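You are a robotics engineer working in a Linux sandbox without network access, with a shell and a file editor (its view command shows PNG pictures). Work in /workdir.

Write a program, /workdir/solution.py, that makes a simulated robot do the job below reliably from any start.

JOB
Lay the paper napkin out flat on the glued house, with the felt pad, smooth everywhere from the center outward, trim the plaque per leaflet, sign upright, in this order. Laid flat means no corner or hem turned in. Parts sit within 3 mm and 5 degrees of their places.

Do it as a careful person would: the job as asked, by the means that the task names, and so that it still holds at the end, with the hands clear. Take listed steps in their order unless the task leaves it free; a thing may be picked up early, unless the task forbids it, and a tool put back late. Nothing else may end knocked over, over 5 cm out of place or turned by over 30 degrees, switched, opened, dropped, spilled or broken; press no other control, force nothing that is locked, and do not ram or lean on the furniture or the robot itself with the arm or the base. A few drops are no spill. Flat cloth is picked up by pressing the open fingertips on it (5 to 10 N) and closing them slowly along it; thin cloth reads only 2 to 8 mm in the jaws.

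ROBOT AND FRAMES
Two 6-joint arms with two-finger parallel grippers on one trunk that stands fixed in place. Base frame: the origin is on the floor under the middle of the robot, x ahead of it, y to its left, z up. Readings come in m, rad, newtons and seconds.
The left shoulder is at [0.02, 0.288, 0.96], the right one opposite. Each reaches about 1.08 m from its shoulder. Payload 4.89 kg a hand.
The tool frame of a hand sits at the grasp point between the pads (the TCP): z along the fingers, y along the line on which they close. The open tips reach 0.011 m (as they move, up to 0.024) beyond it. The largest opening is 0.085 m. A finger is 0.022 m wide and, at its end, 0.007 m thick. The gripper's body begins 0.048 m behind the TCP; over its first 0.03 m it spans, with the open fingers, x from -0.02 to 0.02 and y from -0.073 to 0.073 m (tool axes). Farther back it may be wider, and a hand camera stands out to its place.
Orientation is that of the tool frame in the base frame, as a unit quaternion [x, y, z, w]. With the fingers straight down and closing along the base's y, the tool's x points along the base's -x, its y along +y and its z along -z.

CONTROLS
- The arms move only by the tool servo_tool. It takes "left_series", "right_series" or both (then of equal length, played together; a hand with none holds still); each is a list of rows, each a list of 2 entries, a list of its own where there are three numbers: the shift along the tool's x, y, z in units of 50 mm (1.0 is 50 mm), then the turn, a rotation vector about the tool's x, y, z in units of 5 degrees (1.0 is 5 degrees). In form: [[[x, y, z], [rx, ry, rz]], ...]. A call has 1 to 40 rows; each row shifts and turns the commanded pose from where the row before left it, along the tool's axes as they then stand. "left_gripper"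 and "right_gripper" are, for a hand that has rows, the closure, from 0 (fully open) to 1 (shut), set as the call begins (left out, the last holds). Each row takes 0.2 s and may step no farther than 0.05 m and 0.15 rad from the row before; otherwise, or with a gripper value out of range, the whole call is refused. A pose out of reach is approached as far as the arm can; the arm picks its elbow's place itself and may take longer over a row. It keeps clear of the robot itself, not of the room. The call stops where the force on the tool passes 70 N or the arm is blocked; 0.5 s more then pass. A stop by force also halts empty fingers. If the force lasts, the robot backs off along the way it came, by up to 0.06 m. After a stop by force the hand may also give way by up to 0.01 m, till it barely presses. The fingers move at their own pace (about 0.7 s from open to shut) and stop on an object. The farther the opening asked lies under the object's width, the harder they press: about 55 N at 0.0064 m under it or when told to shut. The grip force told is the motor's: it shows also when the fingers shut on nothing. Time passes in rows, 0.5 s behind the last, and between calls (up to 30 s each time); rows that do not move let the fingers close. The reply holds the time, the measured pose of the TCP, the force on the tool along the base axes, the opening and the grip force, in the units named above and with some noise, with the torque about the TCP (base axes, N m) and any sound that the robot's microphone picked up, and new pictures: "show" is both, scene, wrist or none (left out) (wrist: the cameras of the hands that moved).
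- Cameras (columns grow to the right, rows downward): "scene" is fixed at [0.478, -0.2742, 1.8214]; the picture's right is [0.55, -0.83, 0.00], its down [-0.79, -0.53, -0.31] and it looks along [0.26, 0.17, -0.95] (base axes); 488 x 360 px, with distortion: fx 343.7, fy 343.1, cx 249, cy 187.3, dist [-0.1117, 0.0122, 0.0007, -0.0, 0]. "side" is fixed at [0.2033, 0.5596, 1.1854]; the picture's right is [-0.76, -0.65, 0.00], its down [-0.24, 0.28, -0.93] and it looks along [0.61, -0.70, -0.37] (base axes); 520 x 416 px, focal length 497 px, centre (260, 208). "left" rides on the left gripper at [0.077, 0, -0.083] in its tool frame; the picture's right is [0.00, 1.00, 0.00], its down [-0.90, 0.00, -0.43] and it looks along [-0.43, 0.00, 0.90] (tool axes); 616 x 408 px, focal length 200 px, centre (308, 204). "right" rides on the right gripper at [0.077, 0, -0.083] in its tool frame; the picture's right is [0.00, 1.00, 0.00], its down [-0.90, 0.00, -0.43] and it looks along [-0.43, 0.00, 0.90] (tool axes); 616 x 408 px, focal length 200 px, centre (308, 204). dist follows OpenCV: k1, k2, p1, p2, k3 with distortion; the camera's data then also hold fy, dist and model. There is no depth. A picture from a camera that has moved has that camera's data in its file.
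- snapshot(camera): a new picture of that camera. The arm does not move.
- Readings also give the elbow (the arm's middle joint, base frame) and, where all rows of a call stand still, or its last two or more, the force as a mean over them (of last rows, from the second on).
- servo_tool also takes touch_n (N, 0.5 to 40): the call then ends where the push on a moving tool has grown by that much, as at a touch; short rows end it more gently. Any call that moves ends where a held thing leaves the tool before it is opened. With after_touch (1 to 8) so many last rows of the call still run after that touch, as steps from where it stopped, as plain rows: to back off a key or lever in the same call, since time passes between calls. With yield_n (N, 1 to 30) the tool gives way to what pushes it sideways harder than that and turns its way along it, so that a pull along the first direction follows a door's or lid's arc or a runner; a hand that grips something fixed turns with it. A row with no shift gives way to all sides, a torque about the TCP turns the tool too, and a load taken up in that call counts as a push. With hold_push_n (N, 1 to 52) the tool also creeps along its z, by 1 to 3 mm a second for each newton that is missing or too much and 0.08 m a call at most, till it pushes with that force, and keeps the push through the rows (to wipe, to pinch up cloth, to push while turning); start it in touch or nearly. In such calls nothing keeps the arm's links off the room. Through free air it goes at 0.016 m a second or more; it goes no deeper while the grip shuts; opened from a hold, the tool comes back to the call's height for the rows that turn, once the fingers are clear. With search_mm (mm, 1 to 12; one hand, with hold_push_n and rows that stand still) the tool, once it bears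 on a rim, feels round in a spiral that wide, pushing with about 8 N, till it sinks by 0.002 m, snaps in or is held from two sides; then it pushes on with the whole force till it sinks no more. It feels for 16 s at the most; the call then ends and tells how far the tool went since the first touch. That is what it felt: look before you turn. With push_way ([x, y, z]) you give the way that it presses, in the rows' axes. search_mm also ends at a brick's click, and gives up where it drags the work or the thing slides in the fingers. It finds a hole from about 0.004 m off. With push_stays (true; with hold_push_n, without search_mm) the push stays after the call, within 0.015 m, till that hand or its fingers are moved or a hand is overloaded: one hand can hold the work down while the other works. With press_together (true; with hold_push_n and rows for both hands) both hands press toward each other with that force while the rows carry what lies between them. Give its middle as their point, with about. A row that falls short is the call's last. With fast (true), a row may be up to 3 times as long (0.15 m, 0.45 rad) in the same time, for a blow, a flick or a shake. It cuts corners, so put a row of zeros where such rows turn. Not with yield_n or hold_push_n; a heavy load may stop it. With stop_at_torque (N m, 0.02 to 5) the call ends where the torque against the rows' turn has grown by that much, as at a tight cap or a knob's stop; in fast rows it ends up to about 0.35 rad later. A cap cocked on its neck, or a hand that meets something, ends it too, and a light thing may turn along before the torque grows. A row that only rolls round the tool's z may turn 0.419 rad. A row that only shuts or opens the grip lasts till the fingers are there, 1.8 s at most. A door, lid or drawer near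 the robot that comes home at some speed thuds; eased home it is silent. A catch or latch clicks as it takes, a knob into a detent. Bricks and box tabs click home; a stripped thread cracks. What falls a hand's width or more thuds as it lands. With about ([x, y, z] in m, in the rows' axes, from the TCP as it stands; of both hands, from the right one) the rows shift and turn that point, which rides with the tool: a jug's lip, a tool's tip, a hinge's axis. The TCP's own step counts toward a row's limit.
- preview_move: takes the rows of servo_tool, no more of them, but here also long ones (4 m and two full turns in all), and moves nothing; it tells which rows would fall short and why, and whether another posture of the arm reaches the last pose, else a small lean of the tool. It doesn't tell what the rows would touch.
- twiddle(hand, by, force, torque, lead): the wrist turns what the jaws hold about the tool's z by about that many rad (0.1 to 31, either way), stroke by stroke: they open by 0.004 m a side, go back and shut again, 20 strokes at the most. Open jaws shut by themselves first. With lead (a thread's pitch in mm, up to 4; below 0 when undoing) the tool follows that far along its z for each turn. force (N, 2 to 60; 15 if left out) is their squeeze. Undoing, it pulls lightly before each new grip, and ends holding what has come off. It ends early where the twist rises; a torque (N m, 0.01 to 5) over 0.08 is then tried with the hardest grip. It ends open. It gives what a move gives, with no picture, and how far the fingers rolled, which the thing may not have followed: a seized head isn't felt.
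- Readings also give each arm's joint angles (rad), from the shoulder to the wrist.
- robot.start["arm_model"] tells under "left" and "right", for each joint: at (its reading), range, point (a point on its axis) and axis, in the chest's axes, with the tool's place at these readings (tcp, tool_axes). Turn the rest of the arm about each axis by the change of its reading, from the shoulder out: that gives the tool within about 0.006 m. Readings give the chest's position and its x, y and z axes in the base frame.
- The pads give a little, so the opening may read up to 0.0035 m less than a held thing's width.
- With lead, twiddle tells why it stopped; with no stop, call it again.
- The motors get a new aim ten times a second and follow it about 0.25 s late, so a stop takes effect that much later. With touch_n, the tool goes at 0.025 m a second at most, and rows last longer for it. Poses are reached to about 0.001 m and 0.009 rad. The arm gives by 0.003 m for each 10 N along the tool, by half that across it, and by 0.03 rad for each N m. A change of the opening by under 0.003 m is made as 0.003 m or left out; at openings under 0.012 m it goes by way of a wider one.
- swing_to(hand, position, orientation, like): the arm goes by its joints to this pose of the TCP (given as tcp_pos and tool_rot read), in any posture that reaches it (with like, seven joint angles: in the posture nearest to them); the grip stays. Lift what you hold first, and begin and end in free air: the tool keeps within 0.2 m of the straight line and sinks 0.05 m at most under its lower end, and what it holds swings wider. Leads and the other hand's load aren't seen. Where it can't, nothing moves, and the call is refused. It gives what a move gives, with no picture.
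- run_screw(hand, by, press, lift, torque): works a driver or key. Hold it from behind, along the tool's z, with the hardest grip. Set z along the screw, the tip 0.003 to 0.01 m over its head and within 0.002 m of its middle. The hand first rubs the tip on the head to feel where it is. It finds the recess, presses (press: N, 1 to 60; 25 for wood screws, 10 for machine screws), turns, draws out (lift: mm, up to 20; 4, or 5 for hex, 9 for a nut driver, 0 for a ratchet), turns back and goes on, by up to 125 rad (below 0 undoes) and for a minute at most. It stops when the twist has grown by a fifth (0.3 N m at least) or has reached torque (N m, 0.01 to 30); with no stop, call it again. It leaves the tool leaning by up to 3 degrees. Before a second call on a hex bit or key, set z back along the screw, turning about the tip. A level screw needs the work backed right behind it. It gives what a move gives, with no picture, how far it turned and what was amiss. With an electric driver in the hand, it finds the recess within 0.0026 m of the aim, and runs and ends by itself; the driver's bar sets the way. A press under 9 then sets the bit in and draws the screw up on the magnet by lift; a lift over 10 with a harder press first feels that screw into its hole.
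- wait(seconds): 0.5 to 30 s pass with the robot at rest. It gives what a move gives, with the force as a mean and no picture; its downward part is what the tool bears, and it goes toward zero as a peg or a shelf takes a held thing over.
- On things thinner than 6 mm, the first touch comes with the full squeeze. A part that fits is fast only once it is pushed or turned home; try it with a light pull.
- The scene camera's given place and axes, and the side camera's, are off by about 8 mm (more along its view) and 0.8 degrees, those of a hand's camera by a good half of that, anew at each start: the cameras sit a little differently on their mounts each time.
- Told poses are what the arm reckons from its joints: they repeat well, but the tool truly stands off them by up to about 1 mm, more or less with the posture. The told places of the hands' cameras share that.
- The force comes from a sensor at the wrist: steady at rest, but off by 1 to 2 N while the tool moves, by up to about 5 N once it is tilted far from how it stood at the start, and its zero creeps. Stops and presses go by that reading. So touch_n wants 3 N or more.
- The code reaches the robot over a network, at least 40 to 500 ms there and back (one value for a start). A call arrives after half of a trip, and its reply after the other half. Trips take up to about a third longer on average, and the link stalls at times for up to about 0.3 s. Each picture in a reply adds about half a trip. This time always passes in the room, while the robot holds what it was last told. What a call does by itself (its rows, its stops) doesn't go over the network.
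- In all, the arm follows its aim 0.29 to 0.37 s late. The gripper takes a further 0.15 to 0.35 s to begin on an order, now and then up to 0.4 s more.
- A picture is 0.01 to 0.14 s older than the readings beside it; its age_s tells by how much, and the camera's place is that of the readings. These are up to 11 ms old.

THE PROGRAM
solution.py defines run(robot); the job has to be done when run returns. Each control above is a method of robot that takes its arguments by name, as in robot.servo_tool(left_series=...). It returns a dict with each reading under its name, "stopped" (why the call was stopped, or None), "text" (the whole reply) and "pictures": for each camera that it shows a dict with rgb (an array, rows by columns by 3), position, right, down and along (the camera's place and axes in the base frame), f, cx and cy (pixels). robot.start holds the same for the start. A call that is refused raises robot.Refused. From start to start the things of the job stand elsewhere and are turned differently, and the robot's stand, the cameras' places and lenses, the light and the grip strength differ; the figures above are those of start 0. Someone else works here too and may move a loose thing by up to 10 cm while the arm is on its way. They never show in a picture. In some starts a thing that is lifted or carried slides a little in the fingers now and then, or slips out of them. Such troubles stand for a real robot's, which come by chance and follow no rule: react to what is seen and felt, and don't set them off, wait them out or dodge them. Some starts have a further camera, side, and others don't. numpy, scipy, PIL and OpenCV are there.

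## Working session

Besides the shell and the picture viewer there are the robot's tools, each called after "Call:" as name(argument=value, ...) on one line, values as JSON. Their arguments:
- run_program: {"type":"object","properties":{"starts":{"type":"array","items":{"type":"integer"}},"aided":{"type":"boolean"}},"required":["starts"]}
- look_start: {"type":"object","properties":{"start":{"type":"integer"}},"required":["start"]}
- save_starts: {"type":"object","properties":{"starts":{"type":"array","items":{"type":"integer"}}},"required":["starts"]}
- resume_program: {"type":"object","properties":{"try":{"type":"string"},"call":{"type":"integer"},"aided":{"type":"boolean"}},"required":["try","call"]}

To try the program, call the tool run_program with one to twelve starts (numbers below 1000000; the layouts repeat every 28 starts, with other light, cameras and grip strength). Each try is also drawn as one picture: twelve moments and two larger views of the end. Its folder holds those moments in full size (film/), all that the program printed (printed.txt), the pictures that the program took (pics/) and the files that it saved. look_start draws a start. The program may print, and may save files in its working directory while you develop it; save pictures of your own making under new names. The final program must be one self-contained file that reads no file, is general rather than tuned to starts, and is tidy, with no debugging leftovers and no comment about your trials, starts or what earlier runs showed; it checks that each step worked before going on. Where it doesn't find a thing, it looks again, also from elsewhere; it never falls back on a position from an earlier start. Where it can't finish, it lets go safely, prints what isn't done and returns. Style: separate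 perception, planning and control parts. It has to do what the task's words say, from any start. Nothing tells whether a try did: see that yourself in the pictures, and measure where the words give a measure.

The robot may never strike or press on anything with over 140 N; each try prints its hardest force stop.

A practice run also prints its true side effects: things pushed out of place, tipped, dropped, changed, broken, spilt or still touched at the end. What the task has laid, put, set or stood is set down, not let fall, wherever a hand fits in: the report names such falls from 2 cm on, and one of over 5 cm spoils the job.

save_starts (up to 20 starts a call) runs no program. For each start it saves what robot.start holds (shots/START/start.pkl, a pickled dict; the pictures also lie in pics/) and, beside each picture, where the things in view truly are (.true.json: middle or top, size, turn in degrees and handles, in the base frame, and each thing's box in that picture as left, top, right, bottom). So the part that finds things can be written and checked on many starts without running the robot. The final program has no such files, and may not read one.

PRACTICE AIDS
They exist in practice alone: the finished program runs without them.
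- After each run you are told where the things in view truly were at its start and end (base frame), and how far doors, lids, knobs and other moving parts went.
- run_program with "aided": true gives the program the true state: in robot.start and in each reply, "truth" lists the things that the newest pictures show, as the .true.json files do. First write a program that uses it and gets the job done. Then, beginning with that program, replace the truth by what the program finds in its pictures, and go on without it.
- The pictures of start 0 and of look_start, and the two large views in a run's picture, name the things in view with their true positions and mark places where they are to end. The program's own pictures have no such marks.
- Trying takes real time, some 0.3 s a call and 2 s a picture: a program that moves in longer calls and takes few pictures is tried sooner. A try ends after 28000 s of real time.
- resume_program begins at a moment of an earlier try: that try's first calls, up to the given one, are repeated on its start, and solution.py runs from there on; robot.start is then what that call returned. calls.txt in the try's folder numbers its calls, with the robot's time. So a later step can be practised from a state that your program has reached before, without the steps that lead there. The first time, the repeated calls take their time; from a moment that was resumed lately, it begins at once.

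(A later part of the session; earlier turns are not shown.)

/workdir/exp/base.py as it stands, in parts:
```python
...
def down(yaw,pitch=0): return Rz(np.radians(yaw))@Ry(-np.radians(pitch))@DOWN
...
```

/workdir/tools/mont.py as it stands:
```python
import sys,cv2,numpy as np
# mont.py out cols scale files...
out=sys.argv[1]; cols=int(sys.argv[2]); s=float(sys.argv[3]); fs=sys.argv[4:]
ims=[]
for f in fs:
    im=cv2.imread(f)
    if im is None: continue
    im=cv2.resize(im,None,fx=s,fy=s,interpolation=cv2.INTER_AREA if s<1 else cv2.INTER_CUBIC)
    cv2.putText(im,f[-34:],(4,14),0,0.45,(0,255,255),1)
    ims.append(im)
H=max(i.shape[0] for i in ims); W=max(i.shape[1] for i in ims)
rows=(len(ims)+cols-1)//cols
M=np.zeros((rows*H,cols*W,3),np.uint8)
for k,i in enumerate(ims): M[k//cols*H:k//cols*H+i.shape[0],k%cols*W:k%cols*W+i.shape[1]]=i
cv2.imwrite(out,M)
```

```bash
mkdir -p /workdir/src /workdir/dev; cd /workdir; cat > src/a_head.py <<'E'
"""Lay and smooth the napkin on the plaque's house, then trim the plaque per leaflet.

The file has five parts: the kit and the hand as known beforehand, geometry, perception,
planning and control. Lengths are in metres and angles in degrees unless told otherwise.
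A pose is a 4 x 4 matrix in the robot's base frame.
"""
import itertools
from dataclasses import dataclass, field, replace

import cv2
import numpy as np
from scipy import ndimage
from scipy.optimize import least_squares
from scipy.spatial.transform import Rotation

MM = 0.001
UP = np.array([0.0, 0.0, 1.0])


class Trouble(Exception):
    """A step could not be done."""


# ======================================================================================
# Geometry
# ======================================================================================

def pose_of(position=(0, 0, 0), rotation=np.eye(3)):
    pose = np.eye(4)
    pose[:3, :3], pose[:3, 3] = rotation, position
    return pose


def turned(vector):
    """The rotation matrix of a rotation vector in radians."""
    return cv2.Rodrigues(np.asarray(vector, float))[0]


def turn_of(rotation):
    """The rotation vector of a rotation matrix, in radians."""
    return Rotation.from_matrix(rotation[:3, :3]).as_rotvec()


def upright(x=0.0, y=0.0, z=0.0, yaw=0.0):
    return pose_of((x, y, z), turned(np.radians(yaw) * UP))


def yaw_of(pose):
    return np.degrees(np.arctan2(pose[1, 0], pose[0, 0]))


def tilt_of(pose):
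    return np.degrees(np.arccos(np.clip(pose[2, 2], -1, 1)))


def inverse(pose):
    return pose_of(-pose[:3, :3].T @ pose[:3, 3], pose[:3, :3].T)


def transform(pose, points):
    return np.asarray(points) @ pose[:3, :3].T + pose[:3, 3]


def shifted(pose, shift):
    return pose_of(pose[:3, 3] + shift, pose[:3, :3])


def raised(pose, height):
    return shifted(pose, height * UP)


def nudged(pose, step):
    """The pose after a shift and a turn (radians) in its own axes."""
    return pose @ pose_of(step[:3], turned(step[3:6]))


def distance(a, b):
    return np.linalg.norm(a[:3, 3] - b[:3, 3])


def angle_between(a, b):
    return np.degrees(np.linalg.norm(turn_of(a[:3, :3].T @ b[:3, :3])))


def unit(vector):
    return vector / np.linalg.norm(vector, axis=-1, keepdims=True)


def at_height(points, z):
    return np.column_stack([points, np.broadcast_to(z, len(points))])


def hand_down(yaw, lean=0.0):
    """Tool axes with the fingers down and the camera behind them as seen along the yaw.

    With a lean the fingers point that much forward and the camera comes down.
    """
    lean = turned([0, -np.radians(lean), 0])
    return turned(np.radians(yaw) * UP) @ lean @ np.diag([-1.0, 1.0, -1.0])


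def outline_distance(outline, points):
    """Distance of points in the plane from a polygon, negative inside it."""
    sides = np.roll(outline, -1, axis=0) - outline
    offset = points[:, None] - outline
    along = np.clip((offset * sides).sum(2) / (sides ** 2).sum(1), 0, 1)
    gap = np.linalg.norm(offset - along[..., None] * sides, axis=2).min(1)
    spans = (offset[..., 1] < 0) != (offset[..., 1] < sides[:, 1])
    left = (sides[:, 0] * offset[..., 1] > sides[:, 1] * offset[..., 0]) == (sides[:, 1] > 0)
    return np.where((spans & left).sum(1) % 2, -gap, gap)

E
cat > src/b_kit.py <<'E'

# ======================================================================================
# The kit, as the leaflet draws it, and the hand
# ======================================================================================

TABLE = 0.740
BOARD_TOP = 18 * MM
HOUSE_TOP = 38 * MM
PEG_HEIGHT = 8 * MM


def polygon(*corners):
    return np.array(corners, float) * MM


def rectangle(length, width):
    x, y = length / 2, width / 2
    return polygon((-x, -y), (x, -y), (x, y), (-x, y))


def mirrored(*right_half):
    """A polygon from its right half, listed from the bottom up."""
    return polygon(*right_half, *[(-x, y) for x, y in reversed(right_half) if x])


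def rosette(radii, count):
    angles = np.pi / 2 + 2 * np.pi * np.arange(count) / count
    return np.resize(radii, count)[:, None] * np.column_stack([np.cos(angles), np.sin(angles)]) * MM


@dataclass(frozen=True, eq=False)
class Shape:
    """A prism on its own xy plane that looks the same after `symmetry` turns about z."""
    name: str
    outline: np.ndarray
    height: float
    colour: str
    symmetry: int = 1
    base: float = 0.0

    @property
    def radius(self):
        return np.linalg.norm(self.outline, axis=1).max()

    @property
    def corners(self):
        return np.vstack([at_height(self.outline, self.base), at_height(self.outline, self.height)])


GABLE = mirrored((54, -84), (54, 24), (0, 84))
BOARD = Shape("board", rectangle(270, 280), BOARD_TOP, "board")
HOUSE = Shape("house", GABLE, HOUSE_TOP, "white", base=BOARD_TOP)
NAPKIN = Shape("napkin", GABLE, 0.5 * MM, "checked")
PAD = Shape("felt pad", rectangle(48, 28), 39 * MM, "teal", 2)
CHIMNEY = Shape("chimney", polygon((11, -38.5), (11, 38.5), (-11, 38.5), (-11, -14.5)),
                30 * MM, "red")
SLAT = Shape("roof slat", mirrored((42, -7), (57.5, 7)), 32 * MM, "dark")
TREE = Shape("tree", mirrored((8, -41), (8, -23), (25, -23), (11.5, 0), (19, 0), (8, 19), (13, 19),
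                              (0, 41)), 26 * MM, "green")
STAR = Shape("star", rosette((26, 13), 10), 20 * MM, "gold", 5)
DISC = Shape("snowflake disc", rosette((21,), 24), 20 * MM, "blue", 6)
SIGN = Shape("sign", rectangle(100, 26), 20 * MM, "cream")

HANDS = ("left", "right")
FULL_OPENING = 85 * MM


def tip_reach(opening):
    """How far the fingertips stand beyond the TCP."""
    return np.interp(opening / MM, [0, 17, 25, 34, 42.5, 51, 59, 68, 77, 85],
                     [23.9, 24.3, 24.1, 23.4, 21.9, 20.6, 19.1, 16.8, 13.8, 10.9]) * MM

E
cat > src/d_kin.py <<'E'

# ======================================================================================
# Planning
# ======================================================================================

class Kinematics:
    """One arm in closed form: a waist, two long links in a plane, and a three-joint wrist."""

    def __init__(self, model, chest):
        points = np.array(model["point"]) + chest
        axes = np.array(model["axis"])
        tool = pose_of(np.array(model["tcp"]) + chest, np.array(model["tool_axes"]).T)
        self.shoulder = np.array([*points[0, :2], points[1, 2]])
        self.links = [np.linalg.norm(np.cross(points[j] - points[i], axes[1]))
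                      for i, j in ((1, 3), (3, 4))]
        self.sideways = (points[6] - self.shoulder) @ axes[1]
        self.wrist_link = abs((points[6] - points[5]) @ axes[5])
        self.tool_length = (tool[:3, 3] - points[6]) @ tool[:3, 2]
        middle = np.mean(model["range"][6])
        sense = np.sign(axes[6] @ tool[:3, 2])
        self.roll_limit = np.degrees(model["range"][6][1] - middle)
        self.roll_zero = 0.0
        self.roll_zero = self.roll(tool) - sense * np.degrees(model["at"][6] - middle)

    def _wrist(self, position, pointing):
        """The wrist's centre, the axis of the long links' joints, and the axis between them."""
        centre = position - self.tool_length * pointing
        x, y = centre[:2] - self.shoulder[:2]
        heading = np.arctan2(y, x) - np.arcsin(np.clip(self.sideways / np.hypot(x, y), -1, 1))
        hinge = np.array([-np.sin(heading), np.cos(heading), 0.0])
        return centre, hinge, unit(np.cross(pointing, hinge))

    def joints(self, pose):
        """The centres of the three wrist joints, from the tool inward."""
        centre, hinge, ahead = self._wrist(pose[:3, 3], pose[:3, 2])
        middle = centre - self.wrist_link * ahead
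        return np.array([centre, middle, middle - self.sideways * hinge])

    def spare_reach(self, pose):
        return sum(self.links) - np.linalg.norm(self.joints(pose)[2] - self.shoulder)

    def roll(self, pose):
        """The last joint's angle from the middle of its range."""
        ahead = self._wrist(pose[:3, 3], pose[:3, 2])[2]
        angle = np.degrees(np.arctan2(ahead @ pose[:3, 1], -ahead @ pose[:3, 0]))
        return (angle - self.roll_zero + 180) % 360 - 180

    def reaches(self, pose, spare=12 * MM):
        return self.spare_reach(pose) > spare and abs(self.roll(pose)) < self.roll_limit - 5

    def between(self, start, end, share):
        """A pose on the straight way from start to end that keeps the last joint in its range."""
        position = start[:3, 3] + share * (end[:3, 3] - start[:3, 3])
        pointing = unit(start[:3, 2] + share * (end[:3, 2] - start[:3, 2]))
        roll = self.roll(start) + share * (self.roll(end) - self.roll(start))
        ahead = self._wrist(position, pointing)[2]
        x = -turned(np.radians(roll + self.roll_zero) * pointing) @ ahead
        return pose_of(position, np.column_stack([x, np.cross(pointing, x), pointing]))

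E
cat > dev/t_kin.py <<'E'
import pickle
exec(open('src/a_head.py').read()+open('src/b_kit.py').read()+open('src/d_kin.py').read())
np.set_printoptions(precision=4,suppress=True)
for k in (0,5,9):
    s=pickle.load(open(f'shots/{k}/start.pkl','rb'))
    for h in HANDS:
        K=Kinematics(s['arm_model'][h],np.array(s['chest position']))
        T=pose_of(s[h+'_tcp_pos'],Rotation.from_quat(s[h+'_tool_rot']).as_matrix())
        print(h,K.links,K.sideways,K.wrist_link,K.tool_length,K.roll_zero,K.roll(T),np.degrees(s[h+'_joint angles'][6]),K.spare_reach(T),np.abs(K.between(T,T,0.5)-T).max())
        T2=T@upright(yaw=100); print(np.abs(K.between(T,T2,1)-T2).max(),K.roll(T2))
print(outline_distance(GABLE,np.array([[0,0],[0.06,0],[0,0.09],[0.05,0.06],[0,-0.08],[-0.05,0.024]])))
E
python3 dev/t_kin.py
```

```text
left [np.float64(0.4249596903972664), np.float64(0.39201921610495655)] -0.13411449 0.09997351 0.14200036000000013 0.0016888180905887396 -16.956147530313388 16.902254956359286 0.30258319728997285 2.220446049250313e-16
2.220446049250313e-16 83.04385246968661
right [np.float64(0.42500513059408523), np.float64(0.3920689582389111)] 0.13399814 0.09999714999999998 0.1420000699999999 -0.007100701773003593 -12.802327991362745 -12.776958831417359 0.40857607223548253 5.794850870515477e-17
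0.0 87.19767200863726
left [np.float64(0.42503703340572635), np.float64(0.39200912667579124)] -0.13397453999999998 0.10009478000000005 0.14200014000000014 -0.010689880137690011 -15.898953737561527 15.98552248414997 0.3318418197783918 2.220446049250313e-16
6.106226635438361e-16 84.10104626243844
right [np.float64(0.42491884985464035), np.float64(0.39198992288724577)] 0.13393046999999997 0.09999049999999998 0.1420000499999999 -0.0019645915471940834 0.5776020604720884 0.5729577951308232 0.22950012505933148 1.1102230246251565e-16
2.7755575615628914e-17 100.57760206047209
left [np.float64(0.4249146135414323), np.float64(0.39201964394054634)] -0.13400462 0.0999638 0.1420002199999999 0.0042999721048735395 -4.881170573339091 4.927437038125079 0.24710950951749033 3.3306690738754696e-16
2.220446049250313e-16 95.11882942666091
right [np.float64(0.42505437720571493), np.float64(0.39199302974243916)] 0.13401476999999998 0.10003880000000001 0.1420002900000001 0.0009061723283458889 6.325176190160818 6.302535746439055 0.36181020600686176 2.220446049250313e-16
4.718447854656915e-16 106.32517619016085
[-0.054   0.006   0.006   0.0211 -0.004  -0.003 ]
```

```bash
cd /workdir; python3 - <<'E'
s=open('src/d_kin.py').read()
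s=s.replace('''        self.tool_length = (tool[:3, 3] - points[6]) @ tool[:3, 2]
        middle = np.mean(model["range"][6])
        sense = np.sign(axes[6] @ tool[:3, 2])
        self.roll_limit = np.degrees(model["range"][6][1] - middle)
        self.roll_zero = 0.0
        self.roll_zero = self.roll(tool) - sense * np.degrees(model["at"][6] - middle)
''','''        self.tool_length = (tool[:3, 3] - points[5]) @ tool[:3, 2]
        self.roll_limit = np.degrees(model["range"][6][1])
''').replace('''        angle = np.degrees(np.arctan2(ahead @ pose[:3, 1], -ahead @ pose[:3, 0]))
        return (angle - self.roll_zero + 180) % 360 - 180
''','''        return np.degrees(np.arctan2(ahead @ pose[:3, 1], -ahead @ pose[:3, 0]))
''').replace("roll + self.roll_zero","roll")
open('src/d_kin.py','w').write(s)
E
cat > src/f_arm.py <<'E'

# ======================================================================================
# Control
# ======================================================================================

ROW_TIME = 0.2
STILL = [[0, 0, 0], [0, 0, 0]]


class Link:
    """The robot and its newest readings."""

    def __init__(self, robot):
        self.robot = robot
        self.readings = dict(robot.start)

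    def servo(self, **arguments):
        reply = self.robot.servo_tool(**arguments)
        self.readings.update(reply)
        return reply


class Arm:
    """Moves one hand and takes pictures with its camera."""

    def __init__(self, link, side):
        start = link.robot.start
        self.link, self.side = link, side
        self.kinematics = Kinematics(start["arm_model"][side], np.array(start["chest position"]))
        self.home = self.pose

    @property
    def pose(self):
        rotation = Rotation.from_quat(self.link.readings[self.side + "_tool_rot"]).as_matrix()
        return pose_of(self.link.readings[self.side + "_tcp_pos"], rotation)

    @property
    def opening(self):
        return self.link.readings[self.side + "_width"]

    @property
    def force(self):
        return np.array(self.link.readings[self.side + "_ft_force"])

    def rows(self, goals, speed, turn_speed=40.0):
        rows, here = [], self.pose
        for goal in goals:
            start = here
            roll = abs(self.kinematics.roll(goal) - self.kinematics.roll(start))
            turn = roll + np.degrees(np.linalg.norm(goal[:3, 2] - start[:3, 2])) * 1.2
            count = int(max(distance(start, goal) / speed, turn / turn_speed) / ROW_TIME) + 1
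            for step in range(1, count + 1):
                there = self.kinematics.between(start, goal, step / count)
                change = inverse(here) @ there
                rows.append([list(change[:3, 3] / 0.05), list(np.degrees(turn_of(change)) / 5)])
                here = there
        return rows

    def play(self, rows, opening=None, **options):
        """Runs the rows and tells why they were stopped, if they were."""
        if opening is not None:
            options[self.side + "_gripper"] = float(np.clip(1 - opening / FULL_OPENING, 0, 1))
        for first in range(0, len(rows), 40):
            reply = self.link.servo(**{self.side + "_series": rows[first:first + 40]}, **options)
            if reply["stopped"]:
                return reply["stopped"]
        return None

    def move(self, *goals, speed=0.2, opening=None):
        stopped = self.play(self.rows(goals, speed, 35.0) + [STILL], opening)
        if stopped:
            print("stopped", stopped)
E
cat > dev/collect.py <<'E'

import pickle
def camera_at(position, yaw, lean):
    R=hand_down(yaw,lean); return pose_of(np.array(position)-R@[0.077,0,-0.083],R)
def look_pose(target, yaw, lean, height, off=8):
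    a=np.radians(lean+off); d=np.array([np.cos(np.radians(yaw)),np.sin(np.radians(yaw)),0])
    return camera_at(np.array(target)+height*(UP-np.tan(a)*d),yaw,lean)
def run(robot):
    link=Link(robot); arms={h:Arm(link,h) for h in HANDS}; log=[]
    def snap(h,tag):
        r=robot.snapshot(camera=h); a=arms[h]
        log.append(dict(tag=tag,side=h,picture=r['pictures'][h],tool=a.pose,opening=a.opening,truth=r.get('truth')))
    truth={}
    for h in HANDS: snap(h,'start')
    for h,ys in (('right',(-0.12,-0.30,-0.48)),('left',(0.06,0.24,0.42))):
        for y in ys:
            if h=='right' and y==-0.12: arms['left'].move(camera_at((0.55,0.35,1.14),0,0))
            arms[h].move(camera_at((0.68,y,1.13),0,8)); snap(h,'survey')
    T={}
    for e in log:
        for t in e['truth']: T[(t['name'],tuple(np.round(t.get('centre',t.get('top')),2)))]=t
    P=[t for t in T.values() if t['name']=='plaque'][0]; c=np.r_[P['centre'][:2],0.778]
    for h in HANDS:
        a=arms[h]; s=1 if h=='right' else -1; back=a.pose
        for yaw,lean,height in ((0,10,0.26),(-90*s,-5,0.2),(0,0,0.17),(75*s,15,0.2),(170*s,-15,0.24)):
            for extra in range(0,40,5):
                opts=[look_pose(c,yaw,lean+e,height) for e in (extra,-extra)]
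                opts=[o for o in opts if a.kinematics.reaches(o)]
                if opts: break
            else: print('no view',h,yaw); continue
            a.move(opts[0]); snap(h,'calib')
        a.move(camera_at((0.68,-0.3*s,1.13),0,8))
        for t in T.values():
            if t['name'] in ('plaque','glued house','gold tree','tiny house') or 'tray' in t['name'] or 'base' in t['name']: continue
            c2=np.array(t['centre'])
            if (c2[1]>0.04)!=(h=='left'): continue
            for lean in range(0,45,5):
                o=look_pose(c2,0,lean,0.19)
                if a.kinematics.reaches(o): a.move(o); snap(h,'close '+t['name']); break
        a.move(camera_at((0.6,-0.35*s,1.13),0,8))
    print(sorted({t['name'] for t in T.values()}))
    pickle.dump(dict(log=log,start={k:v for k,v in robot.start.items() if k!='pictures'}),open('data.pkl','wb'))
E
cat src/a_head.py src/b_kit.py src/d_kin.py src/f_arm.py dev/collect.py > solution.py
```

```text
(no output)
```

Call:
run_program(starts=[0,2], aided=true)

```text
start 0: the program ran to its end; ended at 99 s after 59 calls; force stops 0; side effects: none; picture: runs/046_start0/film.png
truly, at the start (base frame, m): paper napkin middle [0.732, 0.122, 0.741], its own corners [[0.664, 0.176, 0.74], [0.664, 0.068, 0.74], [0.772, 0.068, 0.74], [0.772, 0.176, 0.741]], 100% lying open; glued house top [0.809, -0.078, 0.778], turned -92.0 degrees; felt pad middle [0.817, 0.26, 0.759], turned 142.0 degrees; plaque middle [0.821, -0.078, 0.759], turned -92.0 degrees; roof slat middle [0.624, -0.313, 0.756], turned -74.0 degrees; roof slat middle [0.675, -0.582, 0.756], turned -158.0 degrees; chimney middle [0.959, -0.334, 0.755], turned -16.0 degrees; flat tree middle [0.78, -0.322, 0.753],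 turned -85.0 degrees; flat tree middle [0.745, -0.435, 0.753], turned 5.0 degrees; star middle [0.889, -0.495, 0.75], turned -143.0 degrees; snowflake disc middle [0.628, 0.052, 0.75], turned 174.0 degrees; noel sign middle [0.696, -0.305, 0.75], turned 103.0 degrees; gold tree middle [0.677, 0.307, 0.772], turned -180.0 degrees; tiny house middle [0.677, 0.375, 0.773], turned -84.0 degrees
truly, at the end (base frame, m): paper napkin middle [0.732, 0.122, 0.741], its own corners [[0.664, 0.176, 0.74], [0.664, 0.068, 0.74], [0.772, 0.068, 0.74], [0.772, 0.176, 0.741]], 100% lying open; glued house top [0.809, -0.078, 0.778], turned -92.0 degrees; felt pad middle [0.817, 0.26, 0.759], turned 142.0 degrees; plaque middle [0.821, -0.078, 0.759], turned -92.0 degrees; roof slat middle [0.624, -0.313, 0.756], turned -74.0 degrees; roof slat middle [0.675, -0.582, 0.756], turned -158.0 degrees; chimney middle [0.959, -0.334, 0.755], turned -16.0 degrees; flat tree middle [0.78, -0.322, 0.753], turned -85.0 degrees; flat tree middle [0.745, -0.435, 0.753], turned 5.0 degrees; star middle [0.889, -0.495, 0.75], turned -143.0 degrees; snowflake disc middle [0.628, 0.052, 0.75], turned 174.0 degrees; noel sign middle [0.696, -0.305, 0.75], turned 103.0 degrees; tiny house middle [0.677, 0.375, 0.773], turned -84.0 degrees; gold tree middle [0.677, 0.307, 0.772], turned -180.0 degrees; favor base middle [0.675, 0.48, 0.753], turned -90.0 degrees; white tray middle [0.84, 0.425, 0.751], turned -90.0 degrees
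['chimney', 'favor base', 'felt pad', 'flat tree', 'glued house', 'gold tree', 'noel sign', 'paper napkin', 'plaque', 'roof slat', 'snowflake disc', 'star', 'tiny house', 'white tray']

start 2: the program ran to its end; ended at 100 s after 59 calls; force stops 0; side effects: none; picture: runs/046_start2/film.png
truly, at the start (base frame, m): paper napkin middle [0.732, 0.222, 0.741], its own corners [[0.664, 0.276, 0.74], [0.664, 0.168, 0.74], [0.772, 0.168, 0.74], [0.772, 0.276, 0.741]], 100% lying open; glued house top [0.861, 0.005, 0.778], turned 2.0 degrees; felt pad middle [0.896, 0.276, 0.759], turned 34.0 degrees; plaque middle [0.861, 0.017, 0.759], turned 2.0 degrees; roof slat middle [0.678, -0.089, 0.756], turned -69.0 degrees; roof slat middle [0.813, -0.239, 0.756], turned -81.0 degrees; chimney middle [0.803, -0.345, 0.755], turned 107.0 degrees; flat tree middle [0.714, -0.216, 0.753], turned 178.0 degrees; flat tree middle [0.994, -0.256, 0.753], turned -16.0 degrees; star middle [0.859, -0.421, 0.75], turned -19.0 degrees; snowflake disc middle [0.621, 0.188, 0.75], turned -41.0 degrees; noel sign middle [0.691, -0.432, 0.75], turned 131.0 degrees; gold tree middle [0.677, 0.407, 0.772], turned -180.0 degrees
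truly, at the end (base frame, m): paper napkin middle [0.732, 0.222, 0.741], its own corners [[0.664, 0.276, 0.74], [0.664, 0.168, 0.74], [0.772, 0.168, 0.74], [0.772, 0.276, 0.741]], 100% lying open; glued house top [0.861, 0.005, 0.778], turned 2.0 degrees; felt pad middle [0.896, 0.276, 0.759], turned 34.0 degrees; plaque middle [0.861, 0.017, 0.759], turned 2.0 degrees; roof slat middle [0.678, -0.089, 0.756], turned -69.0 degrees; roof slat middle [0.813, -0.239, 0.756], turned -81.0 degrees; chimney middle [0.803, -0.345, 0.755], turned 107.0 degrees; flat tree middle [0.714, -0.216, 0.753], turned 178.0 degrees; flat tree middle [0.994, -0.256, 0.753], turned -16.0 degrees; star middle [0.859, -0.421, 0.75], turned -19.0 degrees; snowflake disc middle [0.621, 0.188, 0.75], turned -41.0 degrees; noel sign middle [0.691, -0.432, 0.75], turned 131.0 degrees; gold tree middle [0.677, 0.407, 0.772], turned -180.0 degrees; tiny house middle [0.677, 0.475, 0.773], turned -84.0 degrees; favor base middle [0.675, 0.58, 0.753], turned -90.0 degrees; white tray middle [0.84, 0.525, 0.751], turned -90.0 degrees
['chimney', 'favor base', 'felt pad', 'flat tree', 'glued house', 'gold tree', 'leaflet', 'noel sign', 'paper napkin', 'plaque', 'roof slat', 'snowflake disc', 'star', 'tiny house', 'white tray']
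```

```bash
cd /workdir; ls runs/046_start2 runs/046_start2/pics | head -40; python3 tools/mont.py v/a.png 4 0.78 $(ls runs/046_start2/pics/*.png | tail -n +5 | head -24)
```

```text
runs/046_start2:
calls.txt
data.pkl
film
film.png
pics
printed.txt
solution.py

runs/046_start2/pics:
000_left.json
000_left.png
000_right.json
000_right.png
000_scene.json
000_scene.png
000_side.json
000_side.png
001_left.json
001_left.png
002_right.json
002_right.png
006_right.json
006_right.png
008_right.json
008_right.png
010_right.json
010_right.png
013_left.json
013_left.png
015_left.json
015_left.png
017_left.json
017_left.png
020_left.json
020_left.png
022_left.json
022_left.png
025_left.json
025_left.png
```

View /workdir/v/a.png

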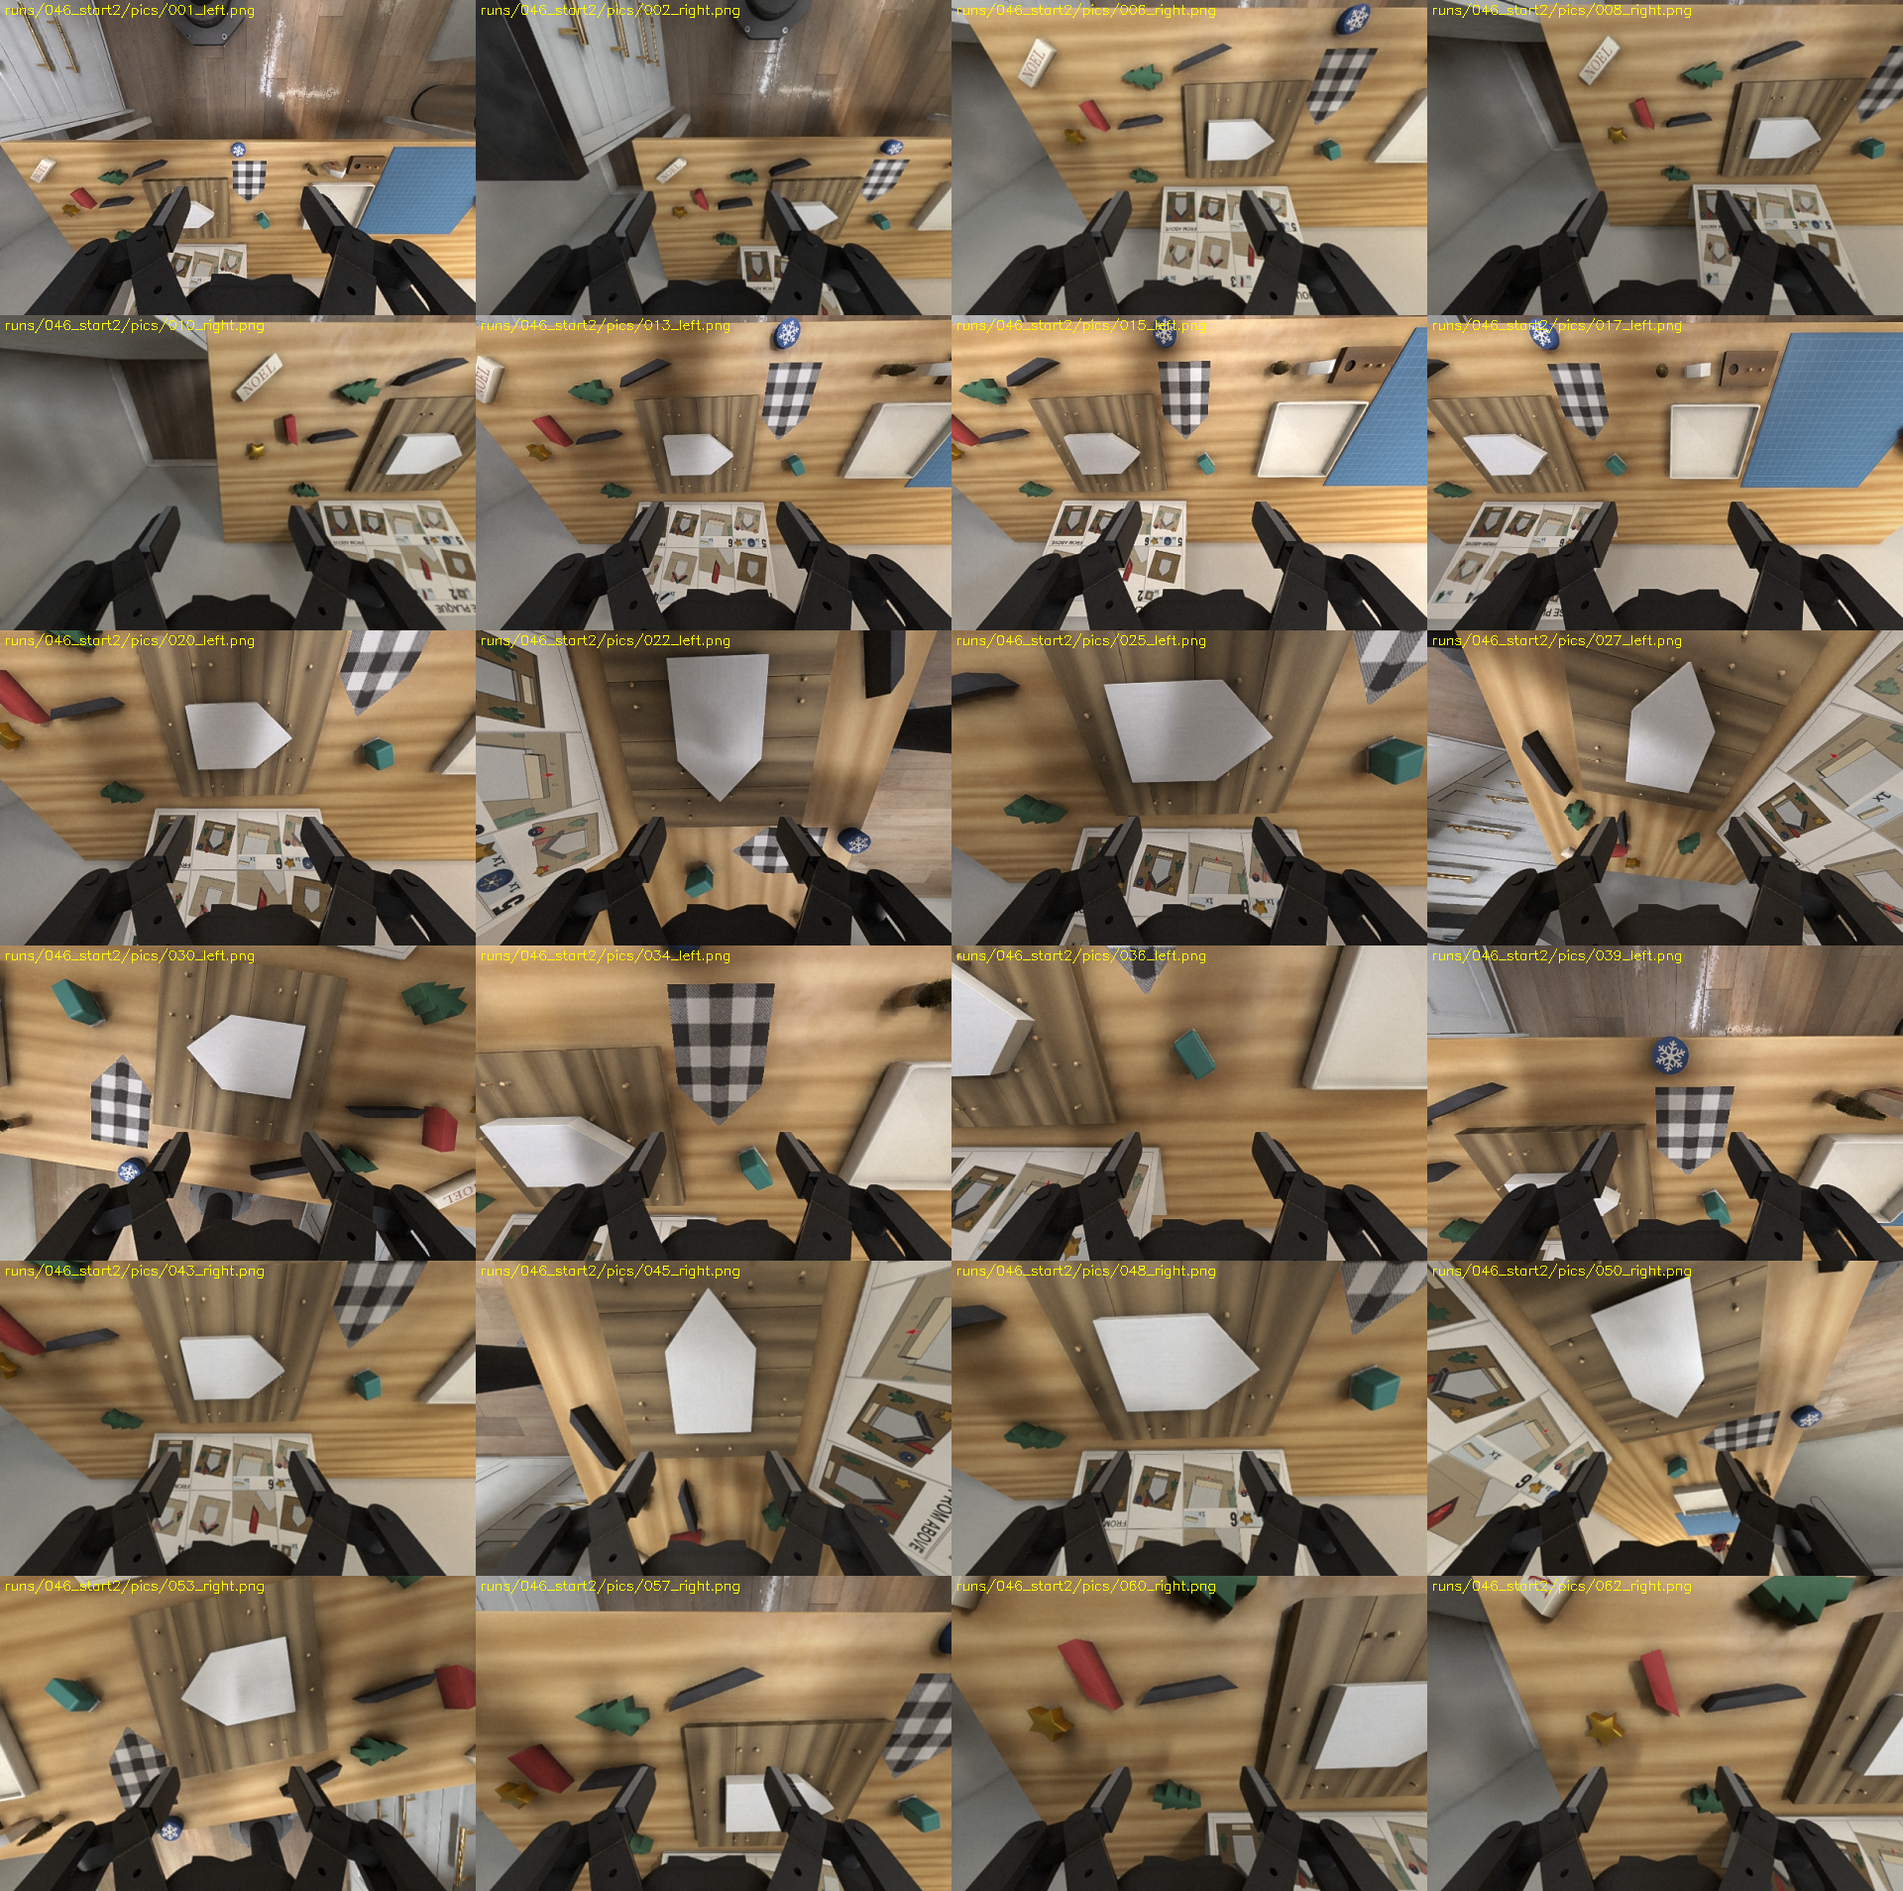

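```bash
cd /workdir; python3 - <<'E'
s=open('dev/collect.py').read()
s=s.replace("arms[h].move(camera_at((0.68,y,1.13),0,8)); snap(h,'survey')","mid=abs(y) in (0.30,0.24); arms[h].move(camera_at((0.76 if mid else 0.62,y,1.13),0,-8 if mid else 8)); snap(h,'survey')")
s=s.replace("'tiny house') or","'tiny house','leaflet') or").replace("    print(sorted({t['name'] for t in T.values()}))\n","")
open('dev/collect.py','w').write(s)
E
cat src/a_head.py src/b_kit.py src/d_kin.py src/f_arm.py dev/collect.py > solution.py
```

```text
(no output)
```

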